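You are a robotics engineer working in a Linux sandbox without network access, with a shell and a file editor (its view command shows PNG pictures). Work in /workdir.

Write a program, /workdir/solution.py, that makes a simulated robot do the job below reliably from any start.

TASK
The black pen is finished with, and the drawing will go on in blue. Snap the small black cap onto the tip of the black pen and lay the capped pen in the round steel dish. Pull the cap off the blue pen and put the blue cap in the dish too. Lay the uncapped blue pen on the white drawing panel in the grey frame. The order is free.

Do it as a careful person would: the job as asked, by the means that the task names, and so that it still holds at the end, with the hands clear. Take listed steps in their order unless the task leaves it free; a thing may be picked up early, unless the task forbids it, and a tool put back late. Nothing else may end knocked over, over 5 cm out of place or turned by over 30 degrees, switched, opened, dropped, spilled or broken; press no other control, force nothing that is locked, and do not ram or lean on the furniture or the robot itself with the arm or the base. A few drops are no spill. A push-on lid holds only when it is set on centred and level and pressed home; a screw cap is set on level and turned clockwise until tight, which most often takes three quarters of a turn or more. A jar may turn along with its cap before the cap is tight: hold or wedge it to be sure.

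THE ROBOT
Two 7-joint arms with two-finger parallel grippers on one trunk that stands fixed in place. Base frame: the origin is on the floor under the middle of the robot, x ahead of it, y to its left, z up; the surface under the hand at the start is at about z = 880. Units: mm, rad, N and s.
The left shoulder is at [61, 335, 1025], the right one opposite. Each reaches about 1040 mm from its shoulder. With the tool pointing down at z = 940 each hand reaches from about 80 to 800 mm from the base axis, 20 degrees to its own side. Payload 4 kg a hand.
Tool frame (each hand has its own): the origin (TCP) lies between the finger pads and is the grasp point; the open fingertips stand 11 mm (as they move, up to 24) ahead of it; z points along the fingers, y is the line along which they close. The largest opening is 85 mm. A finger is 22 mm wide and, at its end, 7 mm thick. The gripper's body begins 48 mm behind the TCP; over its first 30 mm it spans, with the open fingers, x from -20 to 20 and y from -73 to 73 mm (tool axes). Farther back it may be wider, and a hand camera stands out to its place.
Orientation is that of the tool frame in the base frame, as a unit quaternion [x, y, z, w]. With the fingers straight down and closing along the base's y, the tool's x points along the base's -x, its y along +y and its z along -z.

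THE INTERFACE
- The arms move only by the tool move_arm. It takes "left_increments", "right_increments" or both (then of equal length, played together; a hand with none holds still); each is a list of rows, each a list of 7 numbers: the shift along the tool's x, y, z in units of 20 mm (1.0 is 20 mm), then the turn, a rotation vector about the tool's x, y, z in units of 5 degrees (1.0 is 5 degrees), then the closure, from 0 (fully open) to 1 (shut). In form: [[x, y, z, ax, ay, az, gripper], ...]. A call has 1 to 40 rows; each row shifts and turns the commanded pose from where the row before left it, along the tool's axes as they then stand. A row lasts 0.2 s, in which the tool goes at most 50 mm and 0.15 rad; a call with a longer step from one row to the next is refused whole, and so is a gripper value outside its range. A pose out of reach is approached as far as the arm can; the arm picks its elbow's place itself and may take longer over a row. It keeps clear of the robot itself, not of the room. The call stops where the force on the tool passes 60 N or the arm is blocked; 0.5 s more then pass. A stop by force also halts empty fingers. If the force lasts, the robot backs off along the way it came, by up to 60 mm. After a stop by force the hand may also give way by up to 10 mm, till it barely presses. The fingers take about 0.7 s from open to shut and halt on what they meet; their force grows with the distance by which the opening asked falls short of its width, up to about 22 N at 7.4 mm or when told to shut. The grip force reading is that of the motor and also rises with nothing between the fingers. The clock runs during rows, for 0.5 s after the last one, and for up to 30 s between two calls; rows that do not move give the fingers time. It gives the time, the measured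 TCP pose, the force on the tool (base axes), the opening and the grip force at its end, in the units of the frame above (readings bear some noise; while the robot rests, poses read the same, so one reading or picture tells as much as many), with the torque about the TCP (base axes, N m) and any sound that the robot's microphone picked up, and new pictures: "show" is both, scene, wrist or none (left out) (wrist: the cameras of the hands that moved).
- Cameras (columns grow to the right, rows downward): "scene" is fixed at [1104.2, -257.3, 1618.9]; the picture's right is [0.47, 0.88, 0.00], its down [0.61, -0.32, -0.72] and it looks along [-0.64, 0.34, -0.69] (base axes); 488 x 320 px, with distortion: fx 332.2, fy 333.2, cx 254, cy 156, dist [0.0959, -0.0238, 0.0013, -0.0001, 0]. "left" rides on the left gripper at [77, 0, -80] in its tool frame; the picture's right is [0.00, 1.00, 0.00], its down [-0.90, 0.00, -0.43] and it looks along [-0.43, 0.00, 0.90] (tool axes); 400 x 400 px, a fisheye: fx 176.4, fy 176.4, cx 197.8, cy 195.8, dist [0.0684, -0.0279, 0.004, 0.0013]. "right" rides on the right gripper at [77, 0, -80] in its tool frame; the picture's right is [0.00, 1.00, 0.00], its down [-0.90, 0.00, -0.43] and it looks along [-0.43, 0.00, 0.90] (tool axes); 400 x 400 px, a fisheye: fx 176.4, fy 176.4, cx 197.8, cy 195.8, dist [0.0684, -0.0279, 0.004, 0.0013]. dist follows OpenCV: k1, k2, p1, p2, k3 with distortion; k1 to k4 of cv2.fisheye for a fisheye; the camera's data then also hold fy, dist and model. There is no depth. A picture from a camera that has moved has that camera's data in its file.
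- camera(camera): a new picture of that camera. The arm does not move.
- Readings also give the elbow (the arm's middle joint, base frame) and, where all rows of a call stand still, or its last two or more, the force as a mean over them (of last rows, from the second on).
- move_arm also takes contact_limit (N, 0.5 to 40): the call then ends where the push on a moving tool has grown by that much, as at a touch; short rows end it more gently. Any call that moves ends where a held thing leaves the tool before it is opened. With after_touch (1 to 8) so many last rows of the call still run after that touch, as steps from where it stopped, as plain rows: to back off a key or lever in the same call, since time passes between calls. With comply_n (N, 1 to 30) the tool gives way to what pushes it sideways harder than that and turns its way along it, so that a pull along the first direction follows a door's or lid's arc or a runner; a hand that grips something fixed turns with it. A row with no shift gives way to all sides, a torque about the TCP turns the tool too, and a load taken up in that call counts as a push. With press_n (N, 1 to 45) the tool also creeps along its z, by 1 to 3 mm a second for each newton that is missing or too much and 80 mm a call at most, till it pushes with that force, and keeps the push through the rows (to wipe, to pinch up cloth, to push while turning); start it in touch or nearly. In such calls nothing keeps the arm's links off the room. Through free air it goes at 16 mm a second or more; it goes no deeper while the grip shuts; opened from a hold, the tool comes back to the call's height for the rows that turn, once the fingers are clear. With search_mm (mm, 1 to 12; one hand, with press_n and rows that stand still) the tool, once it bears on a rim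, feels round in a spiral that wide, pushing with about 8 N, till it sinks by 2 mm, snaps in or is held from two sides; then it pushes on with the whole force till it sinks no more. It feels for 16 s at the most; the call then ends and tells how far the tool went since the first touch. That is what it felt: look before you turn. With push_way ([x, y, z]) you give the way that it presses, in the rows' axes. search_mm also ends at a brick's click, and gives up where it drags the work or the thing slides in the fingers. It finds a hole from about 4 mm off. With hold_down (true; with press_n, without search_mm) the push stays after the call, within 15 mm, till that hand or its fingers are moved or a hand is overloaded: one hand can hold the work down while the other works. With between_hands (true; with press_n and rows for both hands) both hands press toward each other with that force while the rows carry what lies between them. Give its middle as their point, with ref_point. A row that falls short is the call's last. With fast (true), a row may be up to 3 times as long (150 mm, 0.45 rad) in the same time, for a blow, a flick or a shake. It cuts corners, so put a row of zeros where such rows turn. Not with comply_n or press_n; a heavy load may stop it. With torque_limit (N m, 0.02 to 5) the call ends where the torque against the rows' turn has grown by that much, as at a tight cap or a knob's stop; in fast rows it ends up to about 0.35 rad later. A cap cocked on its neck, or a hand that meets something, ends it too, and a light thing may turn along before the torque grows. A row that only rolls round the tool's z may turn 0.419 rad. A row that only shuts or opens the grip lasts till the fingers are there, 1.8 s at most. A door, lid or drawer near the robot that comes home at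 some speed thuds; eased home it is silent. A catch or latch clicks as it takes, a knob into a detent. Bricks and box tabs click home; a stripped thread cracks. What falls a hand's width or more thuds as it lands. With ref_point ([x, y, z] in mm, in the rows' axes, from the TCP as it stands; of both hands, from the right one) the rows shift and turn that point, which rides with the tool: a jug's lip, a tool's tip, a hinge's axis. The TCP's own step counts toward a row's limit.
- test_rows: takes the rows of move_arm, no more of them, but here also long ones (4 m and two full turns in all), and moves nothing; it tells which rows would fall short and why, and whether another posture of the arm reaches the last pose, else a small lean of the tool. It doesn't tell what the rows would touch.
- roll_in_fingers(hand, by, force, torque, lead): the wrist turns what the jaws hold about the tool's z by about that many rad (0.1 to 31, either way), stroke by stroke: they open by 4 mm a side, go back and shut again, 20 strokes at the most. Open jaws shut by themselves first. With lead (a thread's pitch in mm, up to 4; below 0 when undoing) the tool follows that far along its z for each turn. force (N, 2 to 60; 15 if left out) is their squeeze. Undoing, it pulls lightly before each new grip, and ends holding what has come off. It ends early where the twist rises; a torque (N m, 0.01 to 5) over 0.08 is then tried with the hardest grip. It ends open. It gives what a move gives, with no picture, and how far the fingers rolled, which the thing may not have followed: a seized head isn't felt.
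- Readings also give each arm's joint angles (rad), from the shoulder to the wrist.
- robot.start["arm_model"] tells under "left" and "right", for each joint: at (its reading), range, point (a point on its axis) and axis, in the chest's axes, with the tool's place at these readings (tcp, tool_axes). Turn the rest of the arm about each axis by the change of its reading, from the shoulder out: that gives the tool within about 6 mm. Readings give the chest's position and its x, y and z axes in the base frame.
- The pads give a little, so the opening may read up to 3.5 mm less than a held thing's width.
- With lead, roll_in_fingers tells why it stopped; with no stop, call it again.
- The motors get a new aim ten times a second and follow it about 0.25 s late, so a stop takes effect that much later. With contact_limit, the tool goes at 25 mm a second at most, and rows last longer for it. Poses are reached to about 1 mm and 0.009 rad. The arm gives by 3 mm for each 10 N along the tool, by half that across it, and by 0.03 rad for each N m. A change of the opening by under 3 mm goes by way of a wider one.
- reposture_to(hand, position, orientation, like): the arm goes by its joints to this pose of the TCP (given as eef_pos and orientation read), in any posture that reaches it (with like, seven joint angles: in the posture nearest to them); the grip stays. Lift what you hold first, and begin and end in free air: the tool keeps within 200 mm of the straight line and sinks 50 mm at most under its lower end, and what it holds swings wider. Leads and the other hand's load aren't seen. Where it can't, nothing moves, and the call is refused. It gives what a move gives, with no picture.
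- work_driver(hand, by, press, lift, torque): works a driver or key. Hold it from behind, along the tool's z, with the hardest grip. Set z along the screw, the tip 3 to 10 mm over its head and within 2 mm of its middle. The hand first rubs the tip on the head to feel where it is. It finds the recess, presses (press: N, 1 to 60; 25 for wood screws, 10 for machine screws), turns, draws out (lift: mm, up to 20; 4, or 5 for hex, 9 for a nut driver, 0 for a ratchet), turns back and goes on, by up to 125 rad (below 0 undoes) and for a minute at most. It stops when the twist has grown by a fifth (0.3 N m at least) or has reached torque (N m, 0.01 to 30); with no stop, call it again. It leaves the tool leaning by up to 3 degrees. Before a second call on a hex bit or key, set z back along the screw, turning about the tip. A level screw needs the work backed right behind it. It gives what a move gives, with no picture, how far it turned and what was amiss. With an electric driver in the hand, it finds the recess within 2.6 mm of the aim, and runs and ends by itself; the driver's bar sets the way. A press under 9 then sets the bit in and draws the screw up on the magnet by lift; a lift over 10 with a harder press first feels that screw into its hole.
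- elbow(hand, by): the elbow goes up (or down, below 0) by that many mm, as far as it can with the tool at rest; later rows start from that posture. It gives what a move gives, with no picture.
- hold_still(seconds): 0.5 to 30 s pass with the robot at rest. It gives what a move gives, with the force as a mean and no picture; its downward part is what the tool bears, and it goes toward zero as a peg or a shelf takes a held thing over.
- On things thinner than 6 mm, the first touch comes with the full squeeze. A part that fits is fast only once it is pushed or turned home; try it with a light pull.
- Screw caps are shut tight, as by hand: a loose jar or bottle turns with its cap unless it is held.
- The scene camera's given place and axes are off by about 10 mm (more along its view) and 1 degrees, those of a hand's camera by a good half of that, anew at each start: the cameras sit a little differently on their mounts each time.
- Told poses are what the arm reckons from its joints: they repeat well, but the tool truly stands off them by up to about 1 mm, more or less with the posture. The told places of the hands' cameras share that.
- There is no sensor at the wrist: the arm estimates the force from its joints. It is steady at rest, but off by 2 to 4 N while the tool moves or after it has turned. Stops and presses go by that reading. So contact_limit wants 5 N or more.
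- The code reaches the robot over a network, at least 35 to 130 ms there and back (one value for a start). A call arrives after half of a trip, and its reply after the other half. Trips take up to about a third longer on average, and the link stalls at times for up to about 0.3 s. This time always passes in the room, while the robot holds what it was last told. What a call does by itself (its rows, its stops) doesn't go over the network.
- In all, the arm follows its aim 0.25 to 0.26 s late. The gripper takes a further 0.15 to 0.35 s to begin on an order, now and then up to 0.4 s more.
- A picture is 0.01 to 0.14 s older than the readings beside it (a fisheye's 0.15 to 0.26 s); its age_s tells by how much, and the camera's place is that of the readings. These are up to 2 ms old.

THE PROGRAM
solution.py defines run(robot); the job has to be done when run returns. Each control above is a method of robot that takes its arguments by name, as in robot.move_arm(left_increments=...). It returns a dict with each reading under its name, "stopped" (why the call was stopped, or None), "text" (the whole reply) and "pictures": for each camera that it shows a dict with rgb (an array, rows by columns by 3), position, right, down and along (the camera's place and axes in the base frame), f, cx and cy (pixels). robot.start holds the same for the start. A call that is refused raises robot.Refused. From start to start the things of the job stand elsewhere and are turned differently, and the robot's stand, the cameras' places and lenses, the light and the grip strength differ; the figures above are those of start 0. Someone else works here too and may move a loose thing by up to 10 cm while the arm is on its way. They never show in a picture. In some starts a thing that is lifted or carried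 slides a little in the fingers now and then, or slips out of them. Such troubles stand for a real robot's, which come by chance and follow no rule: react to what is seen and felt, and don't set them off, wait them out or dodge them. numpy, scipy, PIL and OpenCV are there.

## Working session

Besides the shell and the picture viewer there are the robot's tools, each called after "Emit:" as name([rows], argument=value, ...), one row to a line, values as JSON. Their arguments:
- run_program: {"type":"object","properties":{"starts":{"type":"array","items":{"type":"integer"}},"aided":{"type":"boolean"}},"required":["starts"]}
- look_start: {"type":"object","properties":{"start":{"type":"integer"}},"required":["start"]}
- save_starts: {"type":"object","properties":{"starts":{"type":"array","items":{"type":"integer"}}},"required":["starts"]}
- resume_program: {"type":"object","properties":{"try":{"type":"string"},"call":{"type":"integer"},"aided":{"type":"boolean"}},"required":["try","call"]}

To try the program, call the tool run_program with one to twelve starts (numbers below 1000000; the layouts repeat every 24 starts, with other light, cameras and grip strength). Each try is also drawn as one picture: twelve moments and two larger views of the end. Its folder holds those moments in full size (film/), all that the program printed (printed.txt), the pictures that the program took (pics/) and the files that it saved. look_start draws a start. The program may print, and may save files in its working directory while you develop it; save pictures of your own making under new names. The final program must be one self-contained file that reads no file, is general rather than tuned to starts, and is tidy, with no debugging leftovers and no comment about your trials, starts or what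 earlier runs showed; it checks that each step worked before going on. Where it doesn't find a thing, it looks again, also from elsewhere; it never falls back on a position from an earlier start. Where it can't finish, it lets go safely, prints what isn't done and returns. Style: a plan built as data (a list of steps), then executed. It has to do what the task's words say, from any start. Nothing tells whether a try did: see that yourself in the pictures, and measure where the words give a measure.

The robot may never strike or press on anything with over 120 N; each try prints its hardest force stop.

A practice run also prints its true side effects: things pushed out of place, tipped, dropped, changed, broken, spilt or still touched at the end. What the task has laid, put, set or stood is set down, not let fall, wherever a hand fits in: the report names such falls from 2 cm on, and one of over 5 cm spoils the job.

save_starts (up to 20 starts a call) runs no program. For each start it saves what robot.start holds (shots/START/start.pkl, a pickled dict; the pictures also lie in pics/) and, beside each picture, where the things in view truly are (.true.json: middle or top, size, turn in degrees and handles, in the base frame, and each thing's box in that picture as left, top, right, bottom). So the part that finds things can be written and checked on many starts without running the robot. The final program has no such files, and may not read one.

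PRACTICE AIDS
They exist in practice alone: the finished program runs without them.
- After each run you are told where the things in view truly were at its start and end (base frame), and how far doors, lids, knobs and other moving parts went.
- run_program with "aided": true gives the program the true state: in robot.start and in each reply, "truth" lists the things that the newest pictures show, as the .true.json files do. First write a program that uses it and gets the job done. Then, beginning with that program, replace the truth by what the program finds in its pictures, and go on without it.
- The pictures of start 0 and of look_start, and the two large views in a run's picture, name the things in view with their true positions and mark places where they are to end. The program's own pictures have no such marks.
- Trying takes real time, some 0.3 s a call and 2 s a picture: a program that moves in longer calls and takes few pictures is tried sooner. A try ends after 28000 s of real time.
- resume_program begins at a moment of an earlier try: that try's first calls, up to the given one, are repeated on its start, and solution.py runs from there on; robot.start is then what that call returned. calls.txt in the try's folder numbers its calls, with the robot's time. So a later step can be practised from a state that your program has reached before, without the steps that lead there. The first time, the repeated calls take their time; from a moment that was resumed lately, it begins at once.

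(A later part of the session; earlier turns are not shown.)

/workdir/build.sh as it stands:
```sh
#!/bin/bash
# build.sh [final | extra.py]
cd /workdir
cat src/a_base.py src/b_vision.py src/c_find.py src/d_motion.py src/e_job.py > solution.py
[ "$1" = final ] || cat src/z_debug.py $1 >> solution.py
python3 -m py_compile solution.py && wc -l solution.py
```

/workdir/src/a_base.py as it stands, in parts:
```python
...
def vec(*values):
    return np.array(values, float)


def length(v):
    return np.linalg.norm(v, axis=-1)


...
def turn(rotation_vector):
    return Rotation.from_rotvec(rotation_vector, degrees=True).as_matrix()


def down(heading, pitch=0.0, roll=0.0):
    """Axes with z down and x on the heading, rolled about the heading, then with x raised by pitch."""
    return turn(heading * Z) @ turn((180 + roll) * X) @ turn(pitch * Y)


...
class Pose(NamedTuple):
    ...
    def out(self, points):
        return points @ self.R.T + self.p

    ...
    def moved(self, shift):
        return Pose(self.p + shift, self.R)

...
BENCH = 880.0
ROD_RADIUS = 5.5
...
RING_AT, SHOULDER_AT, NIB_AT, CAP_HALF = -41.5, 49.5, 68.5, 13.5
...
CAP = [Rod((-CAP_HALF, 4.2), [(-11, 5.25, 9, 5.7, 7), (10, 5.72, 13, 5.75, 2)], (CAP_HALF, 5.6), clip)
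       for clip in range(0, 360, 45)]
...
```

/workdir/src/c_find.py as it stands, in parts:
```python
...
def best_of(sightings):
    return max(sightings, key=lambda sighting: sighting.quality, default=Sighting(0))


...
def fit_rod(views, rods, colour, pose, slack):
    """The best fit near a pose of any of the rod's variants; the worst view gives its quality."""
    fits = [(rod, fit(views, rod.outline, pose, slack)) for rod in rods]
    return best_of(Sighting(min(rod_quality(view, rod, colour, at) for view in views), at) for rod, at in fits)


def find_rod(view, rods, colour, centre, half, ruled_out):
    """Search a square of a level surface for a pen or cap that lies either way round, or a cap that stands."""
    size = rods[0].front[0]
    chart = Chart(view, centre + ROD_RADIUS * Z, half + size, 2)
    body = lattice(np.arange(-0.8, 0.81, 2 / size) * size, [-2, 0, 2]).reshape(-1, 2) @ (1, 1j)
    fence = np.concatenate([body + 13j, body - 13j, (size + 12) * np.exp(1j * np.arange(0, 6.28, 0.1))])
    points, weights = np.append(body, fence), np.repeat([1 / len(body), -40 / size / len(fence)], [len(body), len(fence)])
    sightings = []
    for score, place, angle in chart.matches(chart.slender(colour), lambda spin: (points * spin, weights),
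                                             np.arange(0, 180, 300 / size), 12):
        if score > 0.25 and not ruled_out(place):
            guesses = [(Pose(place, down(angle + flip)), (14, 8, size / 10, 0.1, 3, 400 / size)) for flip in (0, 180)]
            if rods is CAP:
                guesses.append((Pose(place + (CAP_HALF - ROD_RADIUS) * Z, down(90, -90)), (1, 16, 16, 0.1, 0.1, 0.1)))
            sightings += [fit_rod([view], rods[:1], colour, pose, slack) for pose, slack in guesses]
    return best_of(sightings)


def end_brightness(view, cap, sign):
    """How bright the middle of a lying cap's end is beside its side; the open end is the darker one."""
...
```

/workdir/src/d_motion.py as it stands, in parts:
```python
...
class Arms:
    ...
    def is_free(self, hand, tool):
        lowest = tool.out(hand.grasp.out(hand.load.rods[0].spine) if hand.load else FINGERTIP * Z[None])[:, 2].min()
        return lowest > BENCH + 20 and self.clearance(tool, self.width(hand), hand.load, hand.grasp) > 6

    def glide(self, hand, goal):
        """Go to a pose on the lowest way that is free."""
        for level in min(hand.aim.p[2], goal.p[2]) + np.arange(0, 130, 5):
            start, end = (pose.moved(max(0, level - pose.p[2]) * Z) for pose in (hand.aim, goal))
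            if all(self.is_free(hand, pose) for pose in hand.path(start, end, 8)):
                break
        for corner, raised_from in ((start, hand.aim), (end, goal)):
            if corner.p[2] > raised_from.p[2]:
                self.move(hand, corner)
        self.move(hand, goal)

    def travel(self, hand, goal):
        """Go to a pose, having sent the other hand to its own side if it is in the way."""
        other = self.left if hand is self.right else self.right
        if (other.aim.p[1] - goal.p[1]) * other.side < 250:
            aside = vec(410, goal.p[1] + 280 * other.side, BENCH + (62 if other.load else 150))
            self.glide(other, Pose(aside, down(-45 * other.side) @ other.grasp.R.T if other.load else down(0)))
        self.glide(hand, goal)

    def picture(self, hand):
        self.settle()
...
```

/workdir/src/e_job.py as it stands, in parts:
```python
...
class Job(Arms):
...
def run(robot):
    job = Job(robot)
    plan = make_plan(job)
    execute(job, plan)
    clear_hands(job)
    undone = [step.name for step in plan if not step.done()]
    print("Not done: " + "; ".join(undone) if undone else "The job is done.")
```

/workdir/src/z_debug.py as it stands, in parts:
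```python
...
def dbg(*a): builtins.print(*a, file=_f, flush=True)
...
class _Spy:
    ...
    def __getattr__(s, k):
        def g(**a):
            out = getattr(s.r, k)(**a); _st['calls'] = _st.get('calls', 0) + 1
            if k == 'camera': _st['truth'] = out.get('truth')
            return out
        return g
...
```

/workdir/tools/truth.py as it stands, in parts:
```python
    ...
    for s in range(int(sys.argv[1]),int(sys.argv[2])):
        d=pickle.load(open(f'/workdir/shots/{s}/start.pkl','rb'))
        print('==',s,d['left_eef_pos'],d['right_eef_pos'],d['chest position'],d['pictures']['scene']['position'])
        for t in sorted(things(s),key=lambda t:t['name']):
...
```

```bash
cd /workdir && sed 's/ \[(\[.*//' runs/015_start50/out.txt | cut -c1-170 | sed -n '/lay the black pen in/,$p' | grep -v '^  t1[34]'; grep -n '' runs/015_start50/calls.txt | sed -n '130,142p' | cut -c1-200; sed 's/ \[(\[.*//' runs/015_start46/out.txt | cut -c1-170 | sed -n '/pick up the black pen/,/pick up the blue/p'
```

```text
== lay the black pen in the dish t107 call 79
 view 13 left [426.3 341.7 953. ] call 83
    find_dish 0.73 [429.7 317.2 893.1] h0.0 t0.0
 view 14 left [426.3 341.7 953.1] call 85
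    fit_rod 0.85 [426.4 342.8 933.8] h-89.3 t-0.7
    fit_rod 0.57 [425.5 342.5 940.7] h-90.0 t5.3
    grasp left [-1.2 -0.  19.3] h0.0 t0.9 change [-1.6  0.  -0.6] [ 0. -1.  0.]
  t122 ([430.1, 329.0, 935.1], [1.6, -0.9, 1.5], 10.8) ([438.3, -243.2, 938.8], [-0.1, 0.6, -0.2], 35.6) TOUCH 
  t126 ([429.7, 329.6, 935.5], [1.9, 0.3, 0.9], 24.4) ([438.3, -243.2, 938.7], [-0.5, -0.1, -0.8], 35.6)  
 view 15 left [ 430.5  329.2 1005.8] call 95
    fit_rod 0.78 [429.8 334.6 916.8] h-89.8 t-12.5
== pick up the blue pen t129 call 95
 view 16 right [ 502. -201.  957.] call 100
    find_rod 0.92 [ 507.4 -199.9  883.7] h-0.1 t-0.2
 view 17 right [ 501.2 -199.5  929.4] call 104
    fit_rod 0.91 [ 507.4 -200.   884. ] h-0.2 t-0.5
 view 18 right [ 500.9 -201.3  941.5] call 113
    fit_rod 0.92 [ 506.  -201.3  920.2] h-0.4 t0.3
    fit_rod 0.91 [ 504.8 -201.4  919. ] h-0.2 t3.5
    grasp right [-8.1 -0.  20.3] h0.0 t34.9 change [-1.1  0.   0.1] [0.  0.1 0. ]
== pull the cap off the blue pen t149 call 113
  t157 ([430.5, 329.2, 1005.8], [1.6, -1.3, -1.0], 35.2) ([449.3, -170.9, 949.9], [4.6, -0.2, 1.6], 10.8)  
 view 19 left [421.  -51.4 947.4] call 121
    fit_rod 0.98 [ 435.6 -166.6  936.2] h90.2 t-0.4
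    fit_rod 0.98 [ 435.7 -166.6  936.2] h90.2 t-0.4
    grasp right [-7.5 -0.  18.2] h0.0 t35.3 change [-0.7  0.  -2.1] [ 0.  -0.4  0. ]
  t168 ([420.6, -99.1, 947.0], [5.0, 0.0, -1.8], 11.7) ([448.0, -170.6, 947.7], [1.7, -1.4, 0.5], 10.8)  
  t173 ([420.3, -43.9, 947.0], [3.2, -2.0, -1.0], 11.7) ([448.1, -170.7, 947.7], [3.6, 0.1, -0.4], 10.8)  {'heard': 'pop'}
 view 20 left [420.2 -44.1 946.8] call 127
    fit_rod 0.64 [ 434.1 -178.9  933.8] h89.7 t0.1
    fit_rod 0.98 [ 434.2 -164.7  934. ] h89.9 t0.0
== lay the blue pen on the drawing panel t174 call 127
 view 21 right [630.   17.4 946.3] call 133
    find_panel 0.78 [749.8 126.  885. ] h90.0 t0.0
    clutter_on 298
>> lay the blue pen on the drawing panel: the left hand did not get to its aim
== lay the blue pen on the drawing panel t188 call 138
 view 22 right [629.8  16.4 945.8] call 141
    find_panel 0.77 [751.2 124.9 885. ] h90.0 t0.0
    clutter_on 296
 view 23 right [747.4  92.3 940.1] call 145
    fit_rod 0.85 [751.8  95.5 920.8] h33.7 t0.2
    fit_rod 0.86 [751.5  95.3 919.5] h33.8 t2.4
    grasp right [-6.7 -0.  18.9] h0.0 t35.2 change [1.  0.  0.1] [0.  0.1 0. ]
  t198 ([410.5, 363.6, 941.9], [2.5, -2.9, -1.0], 11.2) ([747.3, 91.8, 911.7], [0.7, 2.2, 1.4], 10.8) TOUCH 
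  t202 ([410.5, 363.6, 941.9], [3.7, -1.3, -0.4], 11.2) ([747.1, 91.8, 912.3], [0.1, 1.3, 0.2], 23.5)  
 view 24 right [746.4  92.1 982.4] call 153
    fit_rod 0.90 [752.4  95.9 892.4] h33.8 t-0.0
== lay the blue cap in the dish t205 call 153
 view 25 left [375.7 317.2 954.8] call 159
    find_dish 0.72 [429.2 317.3 893.3] h0.0 t-0.0
  t218 ([388.3, 317.4, 919.0], [-0.4, 1.8, -1.0], 10.8) ([409.8, 37.6, 1029.7], [1.2, 0.8, 1.7], 23.5) TOUCH 
  t221 ([389.2, 317.4, 919.9], [-0.7, 1.1, -0.9], 24.0) ([409.8, 37.6, 1029.7], [1.3, 1.3, 1.2], 23.5)  
 view 26 left [389.  316.9 989.6] call 167
    fit_rod 0.93 [392.7 322.9 901. ] h-0.0 t-0.1
== check that all lies in its place t225 call 167
 view 27 left [ 429.9  335.3 1010.1] call 170
    fit_rod 0.93 [441.9 335.2 916.2] h-77.5 t-12.6
 view 28 left [393.  322.4 994.8] call 173
    fit_rod 0.93 [392.7 322.8 900.8] h-0.7 t0.0
 view 29 right [741.2  88.  981.9] call 177
    fit_rod 0.90 [752.   95.6 891.8] h33.8 t-0.1
== withdraw the left hand t237 call 177
== withdraw the right hand t242 call 179
>> The job is done.
cpu 16 calls 180 views 30
130:130 179.0 s move_arm
131:131 182.5 s move_arm
132:132 183.7 s hold_still
133:133 183.8 s camera
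134:134 184.3 s test_rows
135:135 185.2 s move_arm
136:136 186.4 s move_arm
137:137 187.3 s move_arm
138:138 188.5 s hold_still
139:139 189.5 s move_arm
140:140 190.8 s hold_still
141:141 190.9 s camera
142:142 191.2 s test_rows
== pick up the black pen t32 call 18
  t33 ([399.8, 270.0, 1090.3], [2.7, 1.6, -0.3], 28.5) ([599.6, -60.5, 1029.7], [0.5, -2.7, -0.7], 85.2)  
 view 3 left [507.8  98.8 960.2] call 24
    find_rod 0.90 [508.7 100.1 885.7] h-0.3 t-0.3
 view 4 left [509.6  99.7 929. ] call 28
    fit_rod 0.89 [509.1 100.  886.1] h-0.3 t-0.5
  t46 ([509.4, 100.2, 903.4], [0.8, 0.9, 0.3], 28.5) ([410.0, -180.6, 1029.4], [1.5, -0.2, 0.5], 85.2) TOUCH 
  t50 ([509.4, 100.2, 904.7], [1.4, 0.9, -0.6], 10.8) ([410.0, -180.6, 1029.4], [1.6, -0.4, 0.9], 85.2)  
 view 5 left [509.  100.4 939.4] call 37
    fit_rod 0.98 [508.4 100.4 920.6] h-0.7 t-0.8
    fit_rod 0.98 [508.4 100.4 920.6] h-0.7 t-1.1
    grasp left [-0.6 -0.  18.8] h0.0 t0.7 change [-0.6  0.  -0.5] [ 0.  -0.7  0. ]
== pick up the black cap t52 call 37
  t54 ([509.0, 100.4, 939.5], [2.6, 0.5, 1.2], 10.8) ([410.0, -180.6, 1029.4], [0.9, -0.2, 1.6], 27.9)  
 view 6 right [445.6 -22.5 970.7] call 47
    find_rod 0.95 [453.3 -36.7 885.4] h-59.2 t-0.7
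 view 7 right [448.1 -28.  960.7] call 51
    find_rod 0.93 [449.5 -29.5 893.5] h-83.8 t-90.0
 view 8 right [449.2 -21.5 971.2] call 55
    find_rod 0.97 [449.8 -37.8 885.5] h-88.5 t-0.5
 view 9 right [449.5 -26.9 960.4] call 59
    find_rod 0.96 [450.  -29.5 893.5] h-104.0 t-90.0
 view 10 right [449.1 -21.6 971.4] call 63
    find_rod 0.97 [449.4 -30.6 893.5] h-110.6 t-90.0
 view 11 right [449.4 -22.7 940.6] call 67
    fit_rod 0.94 [449.6 -30.7 893.5] h-144.4 t-90.0
  t101 ([410.0, 257.2, 942.7], [1.9, 1.6, 1.7], 10.8) ([449.6, -22.1, 916.1], [-1.9, -1.1, -0.7], 11.7)  
== snap the black cap onto the black pen t103 call 72
 view 12 right [ 438.9 -189.1  939.7] call 77
    fit_rod 0.92 [434.  -61.2 935.1] h-90.3 t0.2
    fit_rod 0.92 [434.  -61.2 935.1] h-90.3 t0.2
    grasp left [-0.4 -0.  18. ] h0.0 t0.1 change [ 0.2  0.  -0.8] [0.  0.6 0. ]
 view 13 left [421.2 -61.4 947.7] call 79
    fit_rod 0.91 [ 433.6 -166.5  934.1] h89.8 t-0.2
    fit_rod 0.91 [ 433.6 -166.5  934.2] h89.8 t-0.3
    grasp right [ 0.5  0.  23.9] h0.0 t70.0 change [ 0.1  0.  -0.5] [0. 0. 0.]
 view 14 right [ 439.7 -177.   939. ] call 83
    fit_rod 0.91 [434.2 -60.9 933.6] h-90.3 t0.1
    fit_rod 0.91 [434.2 -60.9 933.6] h-90.4 t0.2
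    grasp left [-0.7 -0.  18.3] h0.0 t0.1 change [-0.4  0.   0.3] [0. 0. 0.]
 view 15 left [421.1 -61.5 946.3] call 85
    fit_rod 0.93 [ 434.3 -154.4  933.5] h89.9 t-0.3
    fit_rod 0.94 [ 434.3 -154.4  933.6] h90.2 t-0.5
    grasp right [ 0.5  0.  23.9] h0.0 t70.2 change [-0.  0.  0.] [ 0.  -0.2  0. ]
  t125 ([421.9, -55.9, 946.1], [-0.1, 9.8, 1.3], 10.8) ([440.4, -139.3, 938.0], [2.5, -10.2, 0.1], 11.7)  {'heard': 'snap'}
  t126 ([422.4, -54.1, 946.0], [-0.7, 12.2, 1.3], 10.8) ([441.3, -137.9, 937.5], [2.5, -12.9, 0.6], 11.7)  
  t128 ([420.5, -61.7, 947.0], [0.4, 1.7, 0.6], 10.8) ([439.0, -145.7, 938.9], [0.2, -0.9, -0.1], 11.7)  
  t129 ([420.9, -62.5, 946.9], [1.8, -0.3, 0.4], 10.8) ([438.3, -145.1, 939.3], [-0.8, 0.8, 0.0], 35.7)  
 view 16 left [420.7 -62.7 947. ] call 95
    fit_rod 0.80 [433.8 -60.5 934.1] h-90.4 t0.1
    fit_rod 0.42 [433.2 -56.1 932.9] h-92.3 t0.8
== lay the black pen in the dish t131 call 95
 view 17 left [363.3 467.4 956.9] call 98
    find_dish 0.72 [363.2 441.1 893.1] h0.0 t0.0
 view 18 left [363.3 467.4 956.8] call 100
    fit_rod 0.76 [363.4 469.6 938.2] h-89.8 t-0.5
    fit_rod 0.71 [363.2 469.3 940.7] h-89.8 t8.9
    grasp left [-2.1 -0.  18.6] h0.0 t0.3 change [-1.4  0.   0.2] [ 0.  -0.2  0. ]
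  t144 ([363.5, 451.1, 933.8], [-1.7, -0.5, 1.5], 10.8) ([438.7, -205.0, 939.3], [-0.8, 1.4, 0.1], 35.7) TOUCH 
  t148 ([362.6, 451.2, 933.9], [-1.1, -0.9, -0.2], 24.3) ([438.7, -205.0, 939.3], [-0.5, 0.9, 1.3], 35.7)  
 view 19 left [ 362.9  450.9 1004.4] call 110
    fit_rod 0.84 [362.9 456.7 916.2] h-90.0 t-11.8
== pick up the blue pen t151 call 110
```

```bash
cd /workdir && for s in 40 55 56; do echo "--- $s"; sed 's/ \[(\[.*//' runs/015_start$s/out.txt | cut -c1-170 | grep -E '==|find_' | tr '\n' ';' | sed 's/  */ /g; s/==/\n/g' | grep find_; done; echo; grep -h find_rod runs/01[45]*/out.txt | awk '{print $2}' | sort | uniq -c | head -12 | tr '\n' ' '; echo; for k in find_dish find_panel; do grep -h $k runs/01[45]*/out.txt | awk '{print $2}' | sort | uniq -c | head -8 | tr '\n' ' '; echo; done; grep -h -A1 -E 'view' runs/01[45]*/out.txt | grep fit_rod | awk '{print $2}' | sort | uniq -c | head -28| tr '\n' ' ' | sed 's/  */ /g'
```

```text
--- 40
 look over the bench t19 call 6; find_rod 0.94 [558.1 99.2 885.6] h-0.2 t-0.6; find_rod 0.94 [ 557.8 -149.9 881.2] h-0.5 t-1.1; find_rod 0.98 [499.4 -28.9 893.5] h-14.8 t-90.0; find_dish 0.79 [484.8 350.8 893. ] h0.0 t-0.0; find_panel 0.84 [799.2 176. 885. ] h90.0 t0.0;
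 pick up the black pen t32 call 18; find_rod 0.99 [574.7 168.7 885.7] h8.7 t0.1; find_rod 0.99 [574.6 168.9 885.6] h8.7 t-0.2;
 pick up the black cap t57 call 41; find_rod 0.97 [499.5 -30. 893.5] h-112.9 t-90.0;
 lay the black pen in the dish t106 call 79; find_dish 0.77 [485.1 349.7 892.9] h0.0 t0.0;
 pick up the blue pen t127 call 95; find_rod 0.91 [ 557.6 -149.3 883.9] h-0.1 t-0.3;
 lay the blue pen on the drawing panel t172 call 127; find_panel 0.77 [800.5 174.8 885. ] h90.0 t0.0;
 lay the blue cap in the dish t200 call 148; find_dish 0.73 [485.2 350.4 892.9] h0.0 t-0.0;
--- 55
 look over the bench t20 call 6; find_rod 0.96 [508.6 50.8 885.4] h-0.1 t-0.3; find_rod 0.95 [ 508.8 -200.3 881.7] h-0.6 t-0.7; find_rod 0.98 [449.7 -78.3 893.5] h-83.3 t-90.0; find_dish 0.73 [363.9 392.1 893. ] h-0.0 t0.0; find_panel 0.82 [750.7 126.8 885. ] h90.0 t0.0;
 pick up the black pen t32 call 18; find_rod 0.91 [508.9 50.7 885.7] h-0.1 t-0.2;
 pick up the black cap t53 call 37; find_rod 0.96 [453.8 -86. 885.4] h-55.7 t-0.7; find_rod 0.80 [449.5 -78.4 893.5] h-31.3 t-90.0; find_rod 0.97 [449.6 -80.2 893.5] h-128.4 t-90.0;
 lay the black pen in the dish t115 call 87; find_dish 0.74 [364.8 390.6 893. ] h0.0 t0.0;
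 pick up the blue pen t135 call 103; find_rod 0.88 [ 507.8 -199.6 884.1] h-0.2 t-0.3;
 lay the blue pen on the drawing panel t178 call 135; find_panel 0.75 [752. 125.6 885. ] h90.0 t0.0;
 lay the blue cap in the dish t202 call 154; find_dish 0.70 [364.2 391.3 893.1] h0.0 t-0.0;
--- 56
 look over the bench t19 call 6; find_rod 0.97 [508.5 49.3 885.9] h-0.3 t-0.2; find_rod 0.95 [ 508. -201.1 882.2] h-0.6 t-0.7; find_rod 1.00 [449.4 -79.2 893.5] h-133.3 t-90.0; find_dish 0.84 [386.7 329.6 893. ] h-0.0 t-0.0; find_panel 0.82 [750.2 126.6 885. ] h90.0 t0.0;
 pick up the black pen t33 call 18; find_rod 0.99 [508.2 -23.1 885.6] h-8.8 t-0.0; find_rod 0.99 [507.6 -23.5 885.4] h-8.7 t-0.1;
 pick up the black cap t60 call 42; find_rod 0.97 [450.2 -81.1 893.5] h48.7 t-90.0;
 lay the black pen in the dish t114 call 88; find_dish 0.73 [386.8 328.8 892.9] h0.0 t0.0;
 pick up the blue pen t135 call 104; find_rod 0.92 [ 507.8 -200.3 884.5] h-0.2 t-0.1;
 lay the blue pen on the drawing panel t180 call 136; find_panel 0.76 [749.1 125.4 885. ] h90.0 t0.0;
 lay the blue cap in the dish t207 call 157; find_dish 0.73 [386.6 329.6 892.9] h0.0 t-0.0;

      1 0.28       2 0.34       1 0.80       3 0.87       3 0.88       5 0.89       9 0.90      14 0.91       4 0.92       6 0.93      10 0.94      11 0.95 
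      3 0.68       2 0.69       4 0.70       4 0.71       4 0.72      12 0.73       4 0.74       4 0.75 
      2 0.70       2 0.73       1 0.74       4 0.75       5 0.76       6 0.77       2 0.78       2 0.79 
 1 0.48 1 0.53 1 0.54 2 0.56 1 0.57 4 0.58 1 0.59 1 0.60 2 0.62 1 0.64 2 0.65 1 0.69 1 0.70 1 0.72 1 0.73 4 0.74 3 0.75 4 0.76 6 0.77 6 0.78 3 0.79 6 0.80 5 0.81 11 0.82 3 0.83 5 0.84 11 0.85 9 0.86 
```

```bash
cd /workdir && python3 - <<'E'
p='src/c_find.py';s=open(p).read()
old=s[s.index("            guesses = [(Pose(place, down(angle + flip))"):s.index("    return best_of(sightings)\n\n\ndef end_brightness")]
new="""            sighting = best_of(fit_rod([view], rods[:1], colour, Pose(place, down(angle + flip)),
                                       (14, 8, size / 10, 0.1, 3, 400 / size)) for flip in (0, 180))
            if rods is CAP:
                # A standing cap looks just like one that happens to lie along the line of sight.
                upright = Pose(place + (CAP_HALF - ROD_RADIUS) * Z, down(90, -90))
                standing = fit_rod([view], CAP, colour, upright, (1, 16, 16, 0.1, 0.1, 0.1))
                sighting = standing if standing.quality > sighting.quality - 0.08 else sighting
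            sightings.append(sighting)
"""
s=s.replace(old,new);open(p,'w').write(s)
p='src/d_motion.py';s=open(p).read()
old=s[s.index("            aside = vec(410"):s.index("        self.glide(hand, goal)\n\n    def picture")]
new="""            place = vec(410, goal.p[1] + 280 * other.side, BENCH + (62 if other.load else 150))
            aside = Pose(place, down(-45 * other.side) @ other.grasp.R.T if other.load else down(0))
            self.glide(other, self.raised_free(other, aside))
"""
s=s.replace(old,new)
s=s.replace('''    def glide(self, hand, goal):''','''    def raised_free(self, hand, tool):
        while not self.is_free(hand, tool):
            tool = tool.moved(5 * Z)
        return tool

    def glide(self, hand, goal):''')
open(p,'w').write(s)
E
cat > tools/inject.py <<'E'


# ===== fault injection (development only) =====
import os as _os
_KEYS = __KEYS__
_FAULTS = __FAULTS__
_Spy0 = _Spy
class _Spy(_Spy0):
    def __init__(s, r):
        super().__init__(r)
        p = np.array(r.start['left_eef_pos'] + r.start['right_eef_pos'])
        s.num = min(_KEYS, key=lambda k: length(p - _KEYS[k])); s.faults = [list(f) for f in _FAULTS[s.num]]
        dbg('start', s.num, s.faults, _os.getcwd())
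    def move_arm(s, **a):
        call = _Spy0.__getattr__(s, 'move_arm')
        for f in s.faults:
            key = f[1] + '_increments'
            if f[0] in _st['step'] and key in a and a[key][-1][6] == 1 and np.abs(np.array(a[key])[:, :6]).sum() > 0.5:
                f[2] -= 1
                if f[2] == 0:
                    rows = a[key]
                    if isinstance(f[3], tuple):
                        h = getattr(_st['job'], f[1]); h.grasp = h.grasp @ Pose(vec(f[3][0], 0, f[3][1]), turn(f[3][2] * Y)); dbg('!! belief upset', f)
                        continue
                    k = max(1, min(len(rows) - 1, round(f[3] * len(rows))))
                    r = s.r.move_arm(**{key: rows[:k]}); dbg('!! drop', f, r[f[1] + '_eef_pos'])
                    s.r.move_arm(**{key: [[0] * 6 + [1 - 18 / 85]]}); s.r.hold_still(seconds=0.5); s.r.move_arm(**{key: [[0] * 6 + [1]]})
                    return call(**{**a, key: rows[k:] or [[0] * 6 + [1]]})
        return call(**a)
_ji = Job.__init__
def _j(s, r): _st['job'] = s; _ji(s, r)
Job.__init__ = _j
E
cat > tools/mkinject.py <<'E'
import sys,pickle,subprocess
F=eval(sys.argv[1]);K={}
for s in F:
    d=pickle.load(open(f'/workdir/shots/{s}/start.pkl','rb'));K[s]=list(d['left_eef_pos'])+list(d['right_eef_pos'])
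open('/workdir/extra.py','w').write(open('/workdir/tools/inject.py').read().replace('__KEYS__',repr(K)).replace('__FAULTS__',repr(F)))
subprocess.run(['/workdir/build.sh','extra.py'])
E
cat > tools/brief.sh <<'E'
#!/bin/bash
# brief.sh RUN [from-pattern] [to-pattern]
sed -n "/${2:-==}/,/${3:-^cpu}/p" /workdir/runs/$1/out.txt | sed 's/ \[(\[.*//; s/  */ /g; s/\.[0-9]\([], ]\)/\1/g' | cut -c1-170
E
chmod +x tools/brief.sh
python3 tools/mkinject.py "{1:[('pick up the black pen','left',1,0.9)], 2:[('pick up the black cap','right',1,0.9)], 5:[('lay the black pen','left',1,0.6)], 7:[('pick up the blue pen','right',1,0.9)], 9:[('lay the blue pen','right',1,0.7)], 12:[('lay the blue pen','left',1,0.7)]}"
```

```text
1185 solution.py
```

Emit:
run_program(starts=[1,2,5,7,9,12], aided=true)

```text
start 1: the program ran to its end; ended at 283 s after 202 calls; force stops 0; side effects: none; picture: runs/016_start1/film.png
truly, at the start (base frame, mm): pen middle [458.0, 100.0, 885.0], turned -90.0 degrees; steel parts dish middle [306.0, 217.0, 901.0], turned -108.0 degrees; pen middle [458.0, -150.0, 886.0], turned -90.0 degrees; white drawing panel top [698.0, 174.0, 885.0], turned -90.0 degrees; pen cap middle [521.0, -151.0, 885.0], turned -90.0 degrees; pen cap middle [400.0, -31.0, 893.0], turned -90.0 degrees; wavy front clamp lever middle [590.0, 365.0, 894.0], turned to -0.0 degrees (shut 0.0, open 90.0); wavy contour stand middle [619.0, 396.0, 1019.0], turned -135.0 degrees; white drawing panel middle [698.0, 168.0, 884.0], turned -90.0 degrees; drawing frame middle [700.0, 175.0, 883.0], turned -90.0 degrees; pen cap middle [630.0, -373.0, 893.0], turned -70.0 degrees; wavy rear clamp lever middle [640.0, 415.0, 894.0], turned to -0.0 degrees (shut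 0.0, open 90.0); pen middle [709.0, 267.0, 894.0], turned 107.0 degrees; spiral front clamp lever middle [690.0, 415.0, 894.0], turned to -0.0 degrees (shut 0.0, open 90.0); spiral contour stand middle [719.0, 446.0, 1029.0], turned -135.0 degrees; ruler middle [572.0, -478.0, 882.0], turned -88.0 degrees
truly, at the end (base frame, mm): pen middle [307.0, 232.0, 915.0], turned 168.0 degrees; steel parts dish middle [306.0, 217.0, 901.0], turned -108.0 degrees; pen middle [701.0, 136.0, 890.0], turned -51.0 degrees; white drawing panel top [698.0, 174.0, 885.0], turned -90.0 degrees; pen cap middle [306.0, 171.0, 902.0], turned 180.0 degrees; pen cap middle [272.0, 220.0, 899.0], turned -90.0 degrees; wavy front clamp lever middle [590.0, 365.0, 894.0], turned to -0.0 degrees (shut 0.0, open 90.0); wavy contour stand middle [619.0, 396.0, 1019.0], turned -135.0 degrees; pen cap middle [630.0, -373.0, 893.0], turned -70.0 degrees; wavy rear clamp lever middle [640.0, 415.0, 894.0], turned to -0.0 degrees (shut 0.0, open 90.0); white drawing panel middle [698.0, 168.0, 884.0], turned -90.0 degrees; ruler middle [572.0, -478.0, 882.0], turned -88.0 degrees; drawing frame middle [700.0, 175.0, 883.0], turned -90.0 degrees; pen middle [709.0, 267.0, 894.0], turned 107.0 degrees; spiral front clamp lever middle [690.0, 415.0, 894.0], turned to -0.0 degrees (shut 0.0, open 90.0); spiral contour stand middle [719.0, 446.0, 1029.0], turned -135.0 degrees
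truly, parts that move: wavy front clamp lever turns from 0 (shut) to 90 (open) degrees: -0 at the start, -0 to -0 on the way, -0 at the end; wavy rear clamp lever turns from 0 (shut) to 90 (open) degrees: -0 at the start, -0 to -0 on the way, -0 at the end; spiral front clamp lever turns from 0 (shut) to 90 (open) degrees: -0 at the start, -0 to -0 on the way, -0 at the end; spiral rear clamp lever turns from 0 (shut) to 90 (open) degrees: -0 at the start, -0 to -0 on the way, -0 at the end
pick up the black pen: the black pen slipped out of the fingers
The job is done.

start 2: the program ran to its end; ended at 281 s after 200 calls; force stops 0; side effects: none; picture: runs/016_start2/film.png
truly, at the start (base frame, mm): pen middle [509.0, 49.0, 885.0], turned -90.0 degrees; steel parts dish middle [429.0, 317.0, 901.0], turned -164.0 degrees; pen middle [508.0, -200.0, 886.0], turned -90.0 degrees; white drawing panel top [748.0, 124.0, 885.0], turned -90.0 degrees; pen cap middle [450.0, -81.0, 893.0], turned -90.0 degrees; pen cap middle [571.0, -201.0, 885.0], turned -90.0 degrees; wavy front clamp lever middle [641.0, 315.0, 894.0], turned to -0.0 degrees (shut 0.0, open 90.0); wavy contour stand middle [669.0, 346.0, 1019.0], turned -135.0 degrees; wavy rear clamp lever middle [691.0, 365.0, 894.0], turned to -0.0 degrees (shut 0.0, open 90.0); white drawing panel middle [748.0, 117.0, 884.0], turned -90.0 degrees; pen cap middle [680.0, -423.0, 893.0], turned -70.0 degrees; drawing frame middle [750.0, 125.0, 883.0], turned -90.0 degrees; spiral contour stand middle [769.0, 396.0, 1029.0], turned -135.0 degrees
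truly, at the end (base frame, mm): pen middle [429.0, 331.0, 915.0], turned 168.0 degrees; steel parts dish middle [429.0, 317.0, 901.0], turned -164.0 degrees; pen middle [751.0, 85.0, 890.0], turned -56.0 degrees; white drawing panel top [748.0, 124.0, 885.0], turned -90.0 degrees; pen cap middle [429.0, 270.0, 902.0], turned 180.0 degrees; pen cap middle [395.0, 318.0, 899.0], turned -90.0 degrees; wavy front clamp lever middle [641.0, 315.0, 894.0], turned to -0.0 degrees (shut 0.0, open 90.0); wavy contour stand middle [669.0, 346.0, 1019.0], turned -135.0 degrees; wavy rear clamp lever middle [691.0, 365.0, 894.0], turned to -0.0 degrees (shut 0.0, open 90.0); pen cap middle [680.0, -423.0, 893.0], turned -70.0 degrees; white drawing panel middle [748.0, 117.0, 884.0], turned -90.0 degrees; drawing frame middle [750.0, 125.0, 883.0], turned -90.0 degrees; spiral front clamp lever middle [741.0, 365.0, 894.0], turned to -0.0 degrees (shut 0.0, open 90.0); spiral contour stand middle [769.0, 396.0, 1029.0], turned -135.0 degrees; ruler middle [622.0, -528.0, 882.0], turned -88.0 degrees
truly, parts that move: wavy front clamp lever turns from 0 (shut) to 90 (open) degrees: -0 at the start, -0 to -0 on the way, -0 at the end; wavy rear clamp lever turns from 0 (shut) to 90 (open) degrees: -0 at the start, -0 to -0 on the way, -0 at the end; spiral front clamp lever turns from 0 (shut) to 90 (open) degrees: -0 at the start, -0 to -0 on the way, -0 at the end; spiral rear clamp lever turns from 0 (shut) to 90 (open) degrees: -0 at the start, -0 to -0 on the way, -0 at the end
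snap the black cap onto the black pen: the black cap slipped out of the fingers
The job is done.

start 5: the program ran to its end; ended at 277 s after 213 calls; force stops 0; side effects: none; picture: runs/016_start5/film.png
truly, at the start (base frame, mm): pen middle [508.0, 0.0, 885.0], turned -90.0 degrees; steel parts dish middle [383.0, 177.0, 901.0], turned -155.0 degrees; pen middle [508.0, -250.0, 886.0], turned -90.0 degrees; white drawing panel top [748.0, 74.0, 885.0], turned -90.0 degrees; pen cap middle [450.0, -131.0, 893.0], turned -90.0 degrees; pen cap middle [571.0, -251.0, 885.0], turned -90.0 degrees; wavy front clamp lever middle [640.0, 265.0, 894.0], turned to -0.0 degrees (shut 0.0, open 90.0); wavy contour stand middle [669.0, 296.0, 1019.0], turned -135.0 degrees; wavy rear clamp lever middle [690.0, 315.0, 894.0], turned to -0.0 degrees (shut 0.0, open 90.0); white drawing panel middle [748.0, 68.0, 884.0], turned -90.0 degrees; drawing frame middle [750.0, 75.0, 883.0], turned -90.0 degrees; spiral contour stand middle [769.0, 346.0, 1029.0], turned -135.0 degrees; spiral front clamp lever middle [740.0, 315.0, 894.0], turned to -0.0 degrees (shut 0.0, open 90.0); pen middle [759.0, 167.0, 894.0], turned 107.0 degrees
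truly, at the end (base frame, mm): pen middle [383.0, 192.0, 915.0], turned 175.0 degrees; steel parts dish middle [383.0, 177.0, 901.0], turned -155.0 degrees; pen middle [750.0, 35.0, 890.0], turned -59.0 degrees; white drawing panel top [748.0, 74.0, 885.0], turned -90.0 degrees; pen cap middle [349.0, 179.0, 899.0], turned -90.0 degrees; pen cap middle [383.0, 131.0, 902.0], turned -175.0 degrees; wavy front clamp lever middle [640.0, 265.0, 894.0], turned to -0.0 degrees (shut 0.0, open 90.0); wavy contour stand middle [669.0, 296.0, 1019.0], turned -135.0 degrees; wavy rear clamp lever middle [690.0, 315.0, 894.0], turned to -0.0 degrees (shut 0.0, open 90.0); spiral front clamp lever middle [740.0, 315.0, 894.0], turned to -0.0 degrees (shut 0.0, open 90.0); spiral contour stand middle [769.0, 346.0, 1029.0], turned -135.0 degrees; pen cap middle [680.0, -473.0, 893.0], turned -70.0 degrees; drawing frame middle [750.0, 75.0, 883.0], turned -90.0 degrees; white drawing panel middle [748.0, 68.0, 884.0], turned -90.0 degrees
truly, parts that move: wavy front clamp lever turns from 0 (shut) to 90 (open) degrees: -0 at the start, -0 to -0 on the way, -0 at the end; wavy rear clamp lever turns from 0 (shut) to 90 (open) degrees: -0 at the start, -0 to -0 on the way, -0 at the end; spiral front clamp lever turns from 0 (shut) to 90 (open) degrees: -0 at the start, -0 to -0 on the way, -0 at the end; spiral rear clamp lever turns from 0 (shut) to 90 (open) degrees: -0 at the start, -0 to -0 on the way, -0 at the end
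lay the black pen in the dish: the black pen slipped out of the fingers
The job is done.

start 7: the program ran to its end; ended at 247 s after 193 calls; force stops 0; side effects: none; picture: runs/016_start7/film.png
truly, at the start (base frame, mm): pen middle [509.0, 49.0, 885.0], turned -90.0 degrees; steel parts dish middle [365.0, 390.0, 901.0], turned -177.0 degrees; pen middle [508.0, -200.0, 886.0], turned -90.0 degrees; white drawing panel top [748.0, 124.0, 885.0], turned -90.0 degrees; pen cap middle [450.0, -81.0, 893.0], turned -90.0 degrees; pen cap middle [571.0, -201.0, 885.0], turned -90.0 degrees; wavy front clamp lever middle [641.0, 315.0, 894.0], turned to -0.0 degrees (shut 0.0, open 90.0); wavy contour stand middle [669.0, 346.0, 1019.0], turned -135.0 degrees; wavy rear clamp lever middle [691.0, 365.0, 894.0], turned to -0.0 degrees (shut 0.0, open 90.0); white drawing panel middle [748.0, 117.0, 884.0], turned -90.0 degrees; drawing frame middle [750.0, 125.0, 883.0], turned -90.0 degrees; spiral front clamp lever middle [741.0, 365.0, 894.0], turned to -0.0 degrees (shut 0.0, open 90.0); spiral contour stand middle [769.0, 396.0, 1029.0], turned -135.0 degrees; pen middle [759.0, 217.0, 894.0], turned 107.0 degrees; pen cap middle [680.0, -423.0, 893.0], turned -70.0 degrees
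truly, at the end (base frame, mm): pen middle [365.0, 406.0, 916.0], turned 168.0 degrees; steel parts dish middle [365.0, 390.0, 901.0], turned -177.0 degrees; pen middle [746.0, 90.0, 891.0], turned -57.0 degrees; white drawing panel top [748.0, 124.0, 885.0], turned -90.0 degrees; pen cap middle [364.0, 345.0, 902.0], turned -180.0 degrees; pen cap middle [331.0, 394.0, 899.0], turned -90.0 degrees; wavy front clamp lever middle [641.0, 315.0, 894.0], turned to -0.0 degrees (shut 0.0, open 90.0); wavy contour stand middle [669.0, 346.0, 1019.0], turned -135.0 degrees; wavy rear clamp lever middle [691.0, 365.0, 894.0], turned to -0.0 degrees (shut 0.0, open 90.0); pen cap middle [680.0, -423.0, 893.0], turned -70.0 degrees; white drawing panel middle [748.0, 117.0, 884.0], turned -90.0 degrees; drawing frame middle [750.0, 125.0, 883.0], turned -90.0 degrees; spiral front clamp lever middle [741.0, 365.0, 894.0], turned to -0.0 degrees (shut 0.0, open 90.0); spiral contour stand middle [769.0, 396.0, 1029.0], turned -135.0 degrees; ruler middle [622.0, -528.0, 882.0], turned -88.0 degrees
truly, parts that move: wavy front clamp lever turns from 0 (shut) to 90 (open) degrees: -0 at the start, -0 to -0 on the way, -0 at the end; wavy rear clamp lever turns from 0 (shut) to 90 (open) degrees: -0 at the start, -0 to -0 on the way, -0 at the end; spiral front clamp lever turns from 0 (shut) to 90 (open) degrees: -0 at the start, -0 to -0 on the way, -0 at the end; spiral rear clamp lever turns from 0 (shut) to 90 (open) degrees: -0 at the start, -0 to -0 on the way, -0 at the end
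pick up the blue pen: the blue pen slipped out of the fingers
The job is done.

start 9: the program ran to its end; ended at 328 s after 257 calls; force stops 0; side effects: none; picture: runs/016_start9/film.png
truly, at the start (base frame, mm): pen middle [558.0, 50.0, 885.0], turned -90.0 degrees; steel parts dish middle [558.0, 267.0, 901.0], turned 78.0 degrees; pen middle [558.0, -200.0, 886.0], turned -90.0 degrees; white drawing panel top [798.0, 124.0, 885.0], turned -90.0 degrees; pen cap middle [500.0, -81.0, 893.0], turned -90.0 degrees; pen cap middle [621.0, -201.0, 885.0], turned -90.0 degrees; wavy front clamp lever middle [690.0, 315.0, 894.0], turned to -0.0 degrees (shut 0.0, open 90.0); wavy contour stand middle [719.0, 346.0, 1019.0], turned -135.0 degrees; wavy rear clamp lever middle [740.0, 365.0, 894.0], turned to -0.0 degrees (shut 0.0, open 90.0); pen cap middle [730.0, -423.0, 893.0], turned -70.0 degrees
truly, at the end (base frame, mm): pen middle [558.0, 282.0, 916.0], turned 168.0 degrees; steel parts dish middle [558.0, 267.0, 901.0], turned 78.0 degrees; pen middle [481.0, -90.0, 885.0], turned -60.0 degrees; white drawing panel top [798.0, 124.0, 885.0], turned -90.0 degrees; pen cap middle [478.0, -173.0, 885.0], turned 59.0 degrees; pen cap middle [558.0, 221.0, 902.0], turned -180.0 degrees; wavy front clamp lever middle [690.0, 315.0, 894.0], turned to -0.0 degrees (shut 0.0, open 90.0); wavy contour stand middle [719.0, 346.0, 1019.0], turned -135.0 degrees; wavy rear clamp lever middle [740.0, 365.0, 894.0], turned to -0.0 degrees (shut 0.0, open 90.0); pen cap middle [730.0, -423.0, 893.0], turned -70.0 degrees
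truly, parts that move: wavy front clamp lever turns from 0 (shut) to 90 (open) degrees: -0 at the start, -0 to -0 on the way, -0 at the end; wavy rear clamp lever turns from 0 (shut) to 90 (open) degrees: -0 at the start, -0 to -0 on the way, -0 at the end; spiral front clamp lever turns from 0 (shut) to 90 (open) degrees: -0 at the start, -0 to -0 on the way, -0 at the end; spiral rear clamp lever turns from 0 (shut) to 90 (open) degrees: -0 at the start, -0 to -0 on the way, -0 at the end; wand switch slides from 0 (shut) to 8 (open) mm: 0 at the start, 0 to 0 on the way, 0 at the end
pick up the blue pen: the right hand did not get to its aim
pick up the blue pen: the right hand did not get to its aim
pick up the blue pen: the right hand did not get to its aim
lay the blue pen on the drawing panel: the blue pen slipped out of the fingers
pick up the blue pen: the blue pen is no longer where it was seen
pick up the blue pen: the blue pen was not made out in the fingers
Not done: pick up the blue pen; lay the blue pen on the drawing panel; pick up the blue cap; lay the blue cap in the dish

start 12: the program ran to its end; ended at 973 s after 681 calls; force stops 0; side effects: none; picture: runs/016_start12/film.png
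truly, at the start (base frame, mm): pen middle [558.0, -1.0, 885.0], turned -90.0 degrees; steel parts dish middle [547.0, 200.0, 901.0], turned 108.0 degrees; pen middle [558.0, -250.0, 886.0], turned -90.0 degrees; white drawing panel top [798.0, 74.0, 885.0], turned -90.0 degrees; pen cap middle [500.0, -131.0, 893.0], turned -90.0 degrees; pen cap middle [621.0, -251.0, 885.0], turned -90.0 degrees; main switch middle [356.0, -220.0, 785.0], turned to 90.0 degrees (shut 0.0, open 90.0); light knob middle [355.0, -320.0, 785.0], turned to 90.0 degrees (shut 0.0, open 90.0)
truly, at the end (base frame, mm): pen middle [504.0, 200.0, 919.0], turned 22.0 degrees; steel parts dish middle [550.0, 210.0, 901.0], turned 113.0 degrees; pen middle [800.0, 45.0, 890.0], turned -61.0 degrees; white drawing panel top [798.0, 74.0, 885.0], turned -90.0 degrees; pen cap middle [480.0, 145.0, 886.0], turned 105.0 degrees; pen cap middle [551.0, 162.0, 903.0], turned 46.0 degrees; wavy front clamp lever middle [691.0, 265.0, 894.0], turned to -0.0 degrees (shut 0.0, open 90.0); wavy contour stand middle [719.0, 296.0, 1019.0], turned -135.0 degrees; wavy rear clamp lever middle [741.0, 315.0, 894.0], turned to -0.0 degrees (shut 0.0, open 90.0)
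truly, parts that move: main switch turns from 0 (shut) to 90 (open) degrees: 90 at the start, 90 to 90 on the way, 90 at the end; light knob turns from 0 (shut) to 90 (open) degrees: 90 at the start, 90 to 90 on the way, 90 at the end; wavy front clamp lever turns from 0 (shut) to 90 (open) degrees: -0 at the start, -0 to -0 on the way, -0 at the end; wavy rear clamp lever turns from 0 (shut) to 90 (open) degrees: -0 at the start, -0 to -0 on the way, -0 at the end; spiral front clamp lever turns from 0 (shut) to 90 (open) degrees: -0 at the start, -0 to -0 on the way, -0 at the end; spiral rear clamp lever turns from 0 (shut) to 90 (open) degrees: -0 at the start, -0 to -0 on the way, -0 at the end
pick up the black pen: what looks like the black pen is out of reach
lay the blue pen on the drawing panel: the blue cap slipped out of the fingers
pick up the blue cap: the fingers met something above the blue cap
pick up the blue cap: the blue cap is no longer where it was seen
pick up the blue cap: the blue cap was not seen twice in one place
pick up the blue cap: the blue cap was not seen twice in one place
pick up the blue cap: the blue cap was not seen twice in one place
pick up the blue cap: the blue cap was not seen twice in one place
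check that all lies in its place: the black pen is not seen in its place
pick up the black pen: the black pen was not seen twice in one place
pick up the black pen: the black pen was not seen twice in one place
pick up the black pen: the black pen was not seen twice in one place
pick up the black pen: the black pen was not seen twice in one place
Not done: pick up the black pen; lay the black pen in the dish; pick up the blue cap; lay the blue cap in the dish
```

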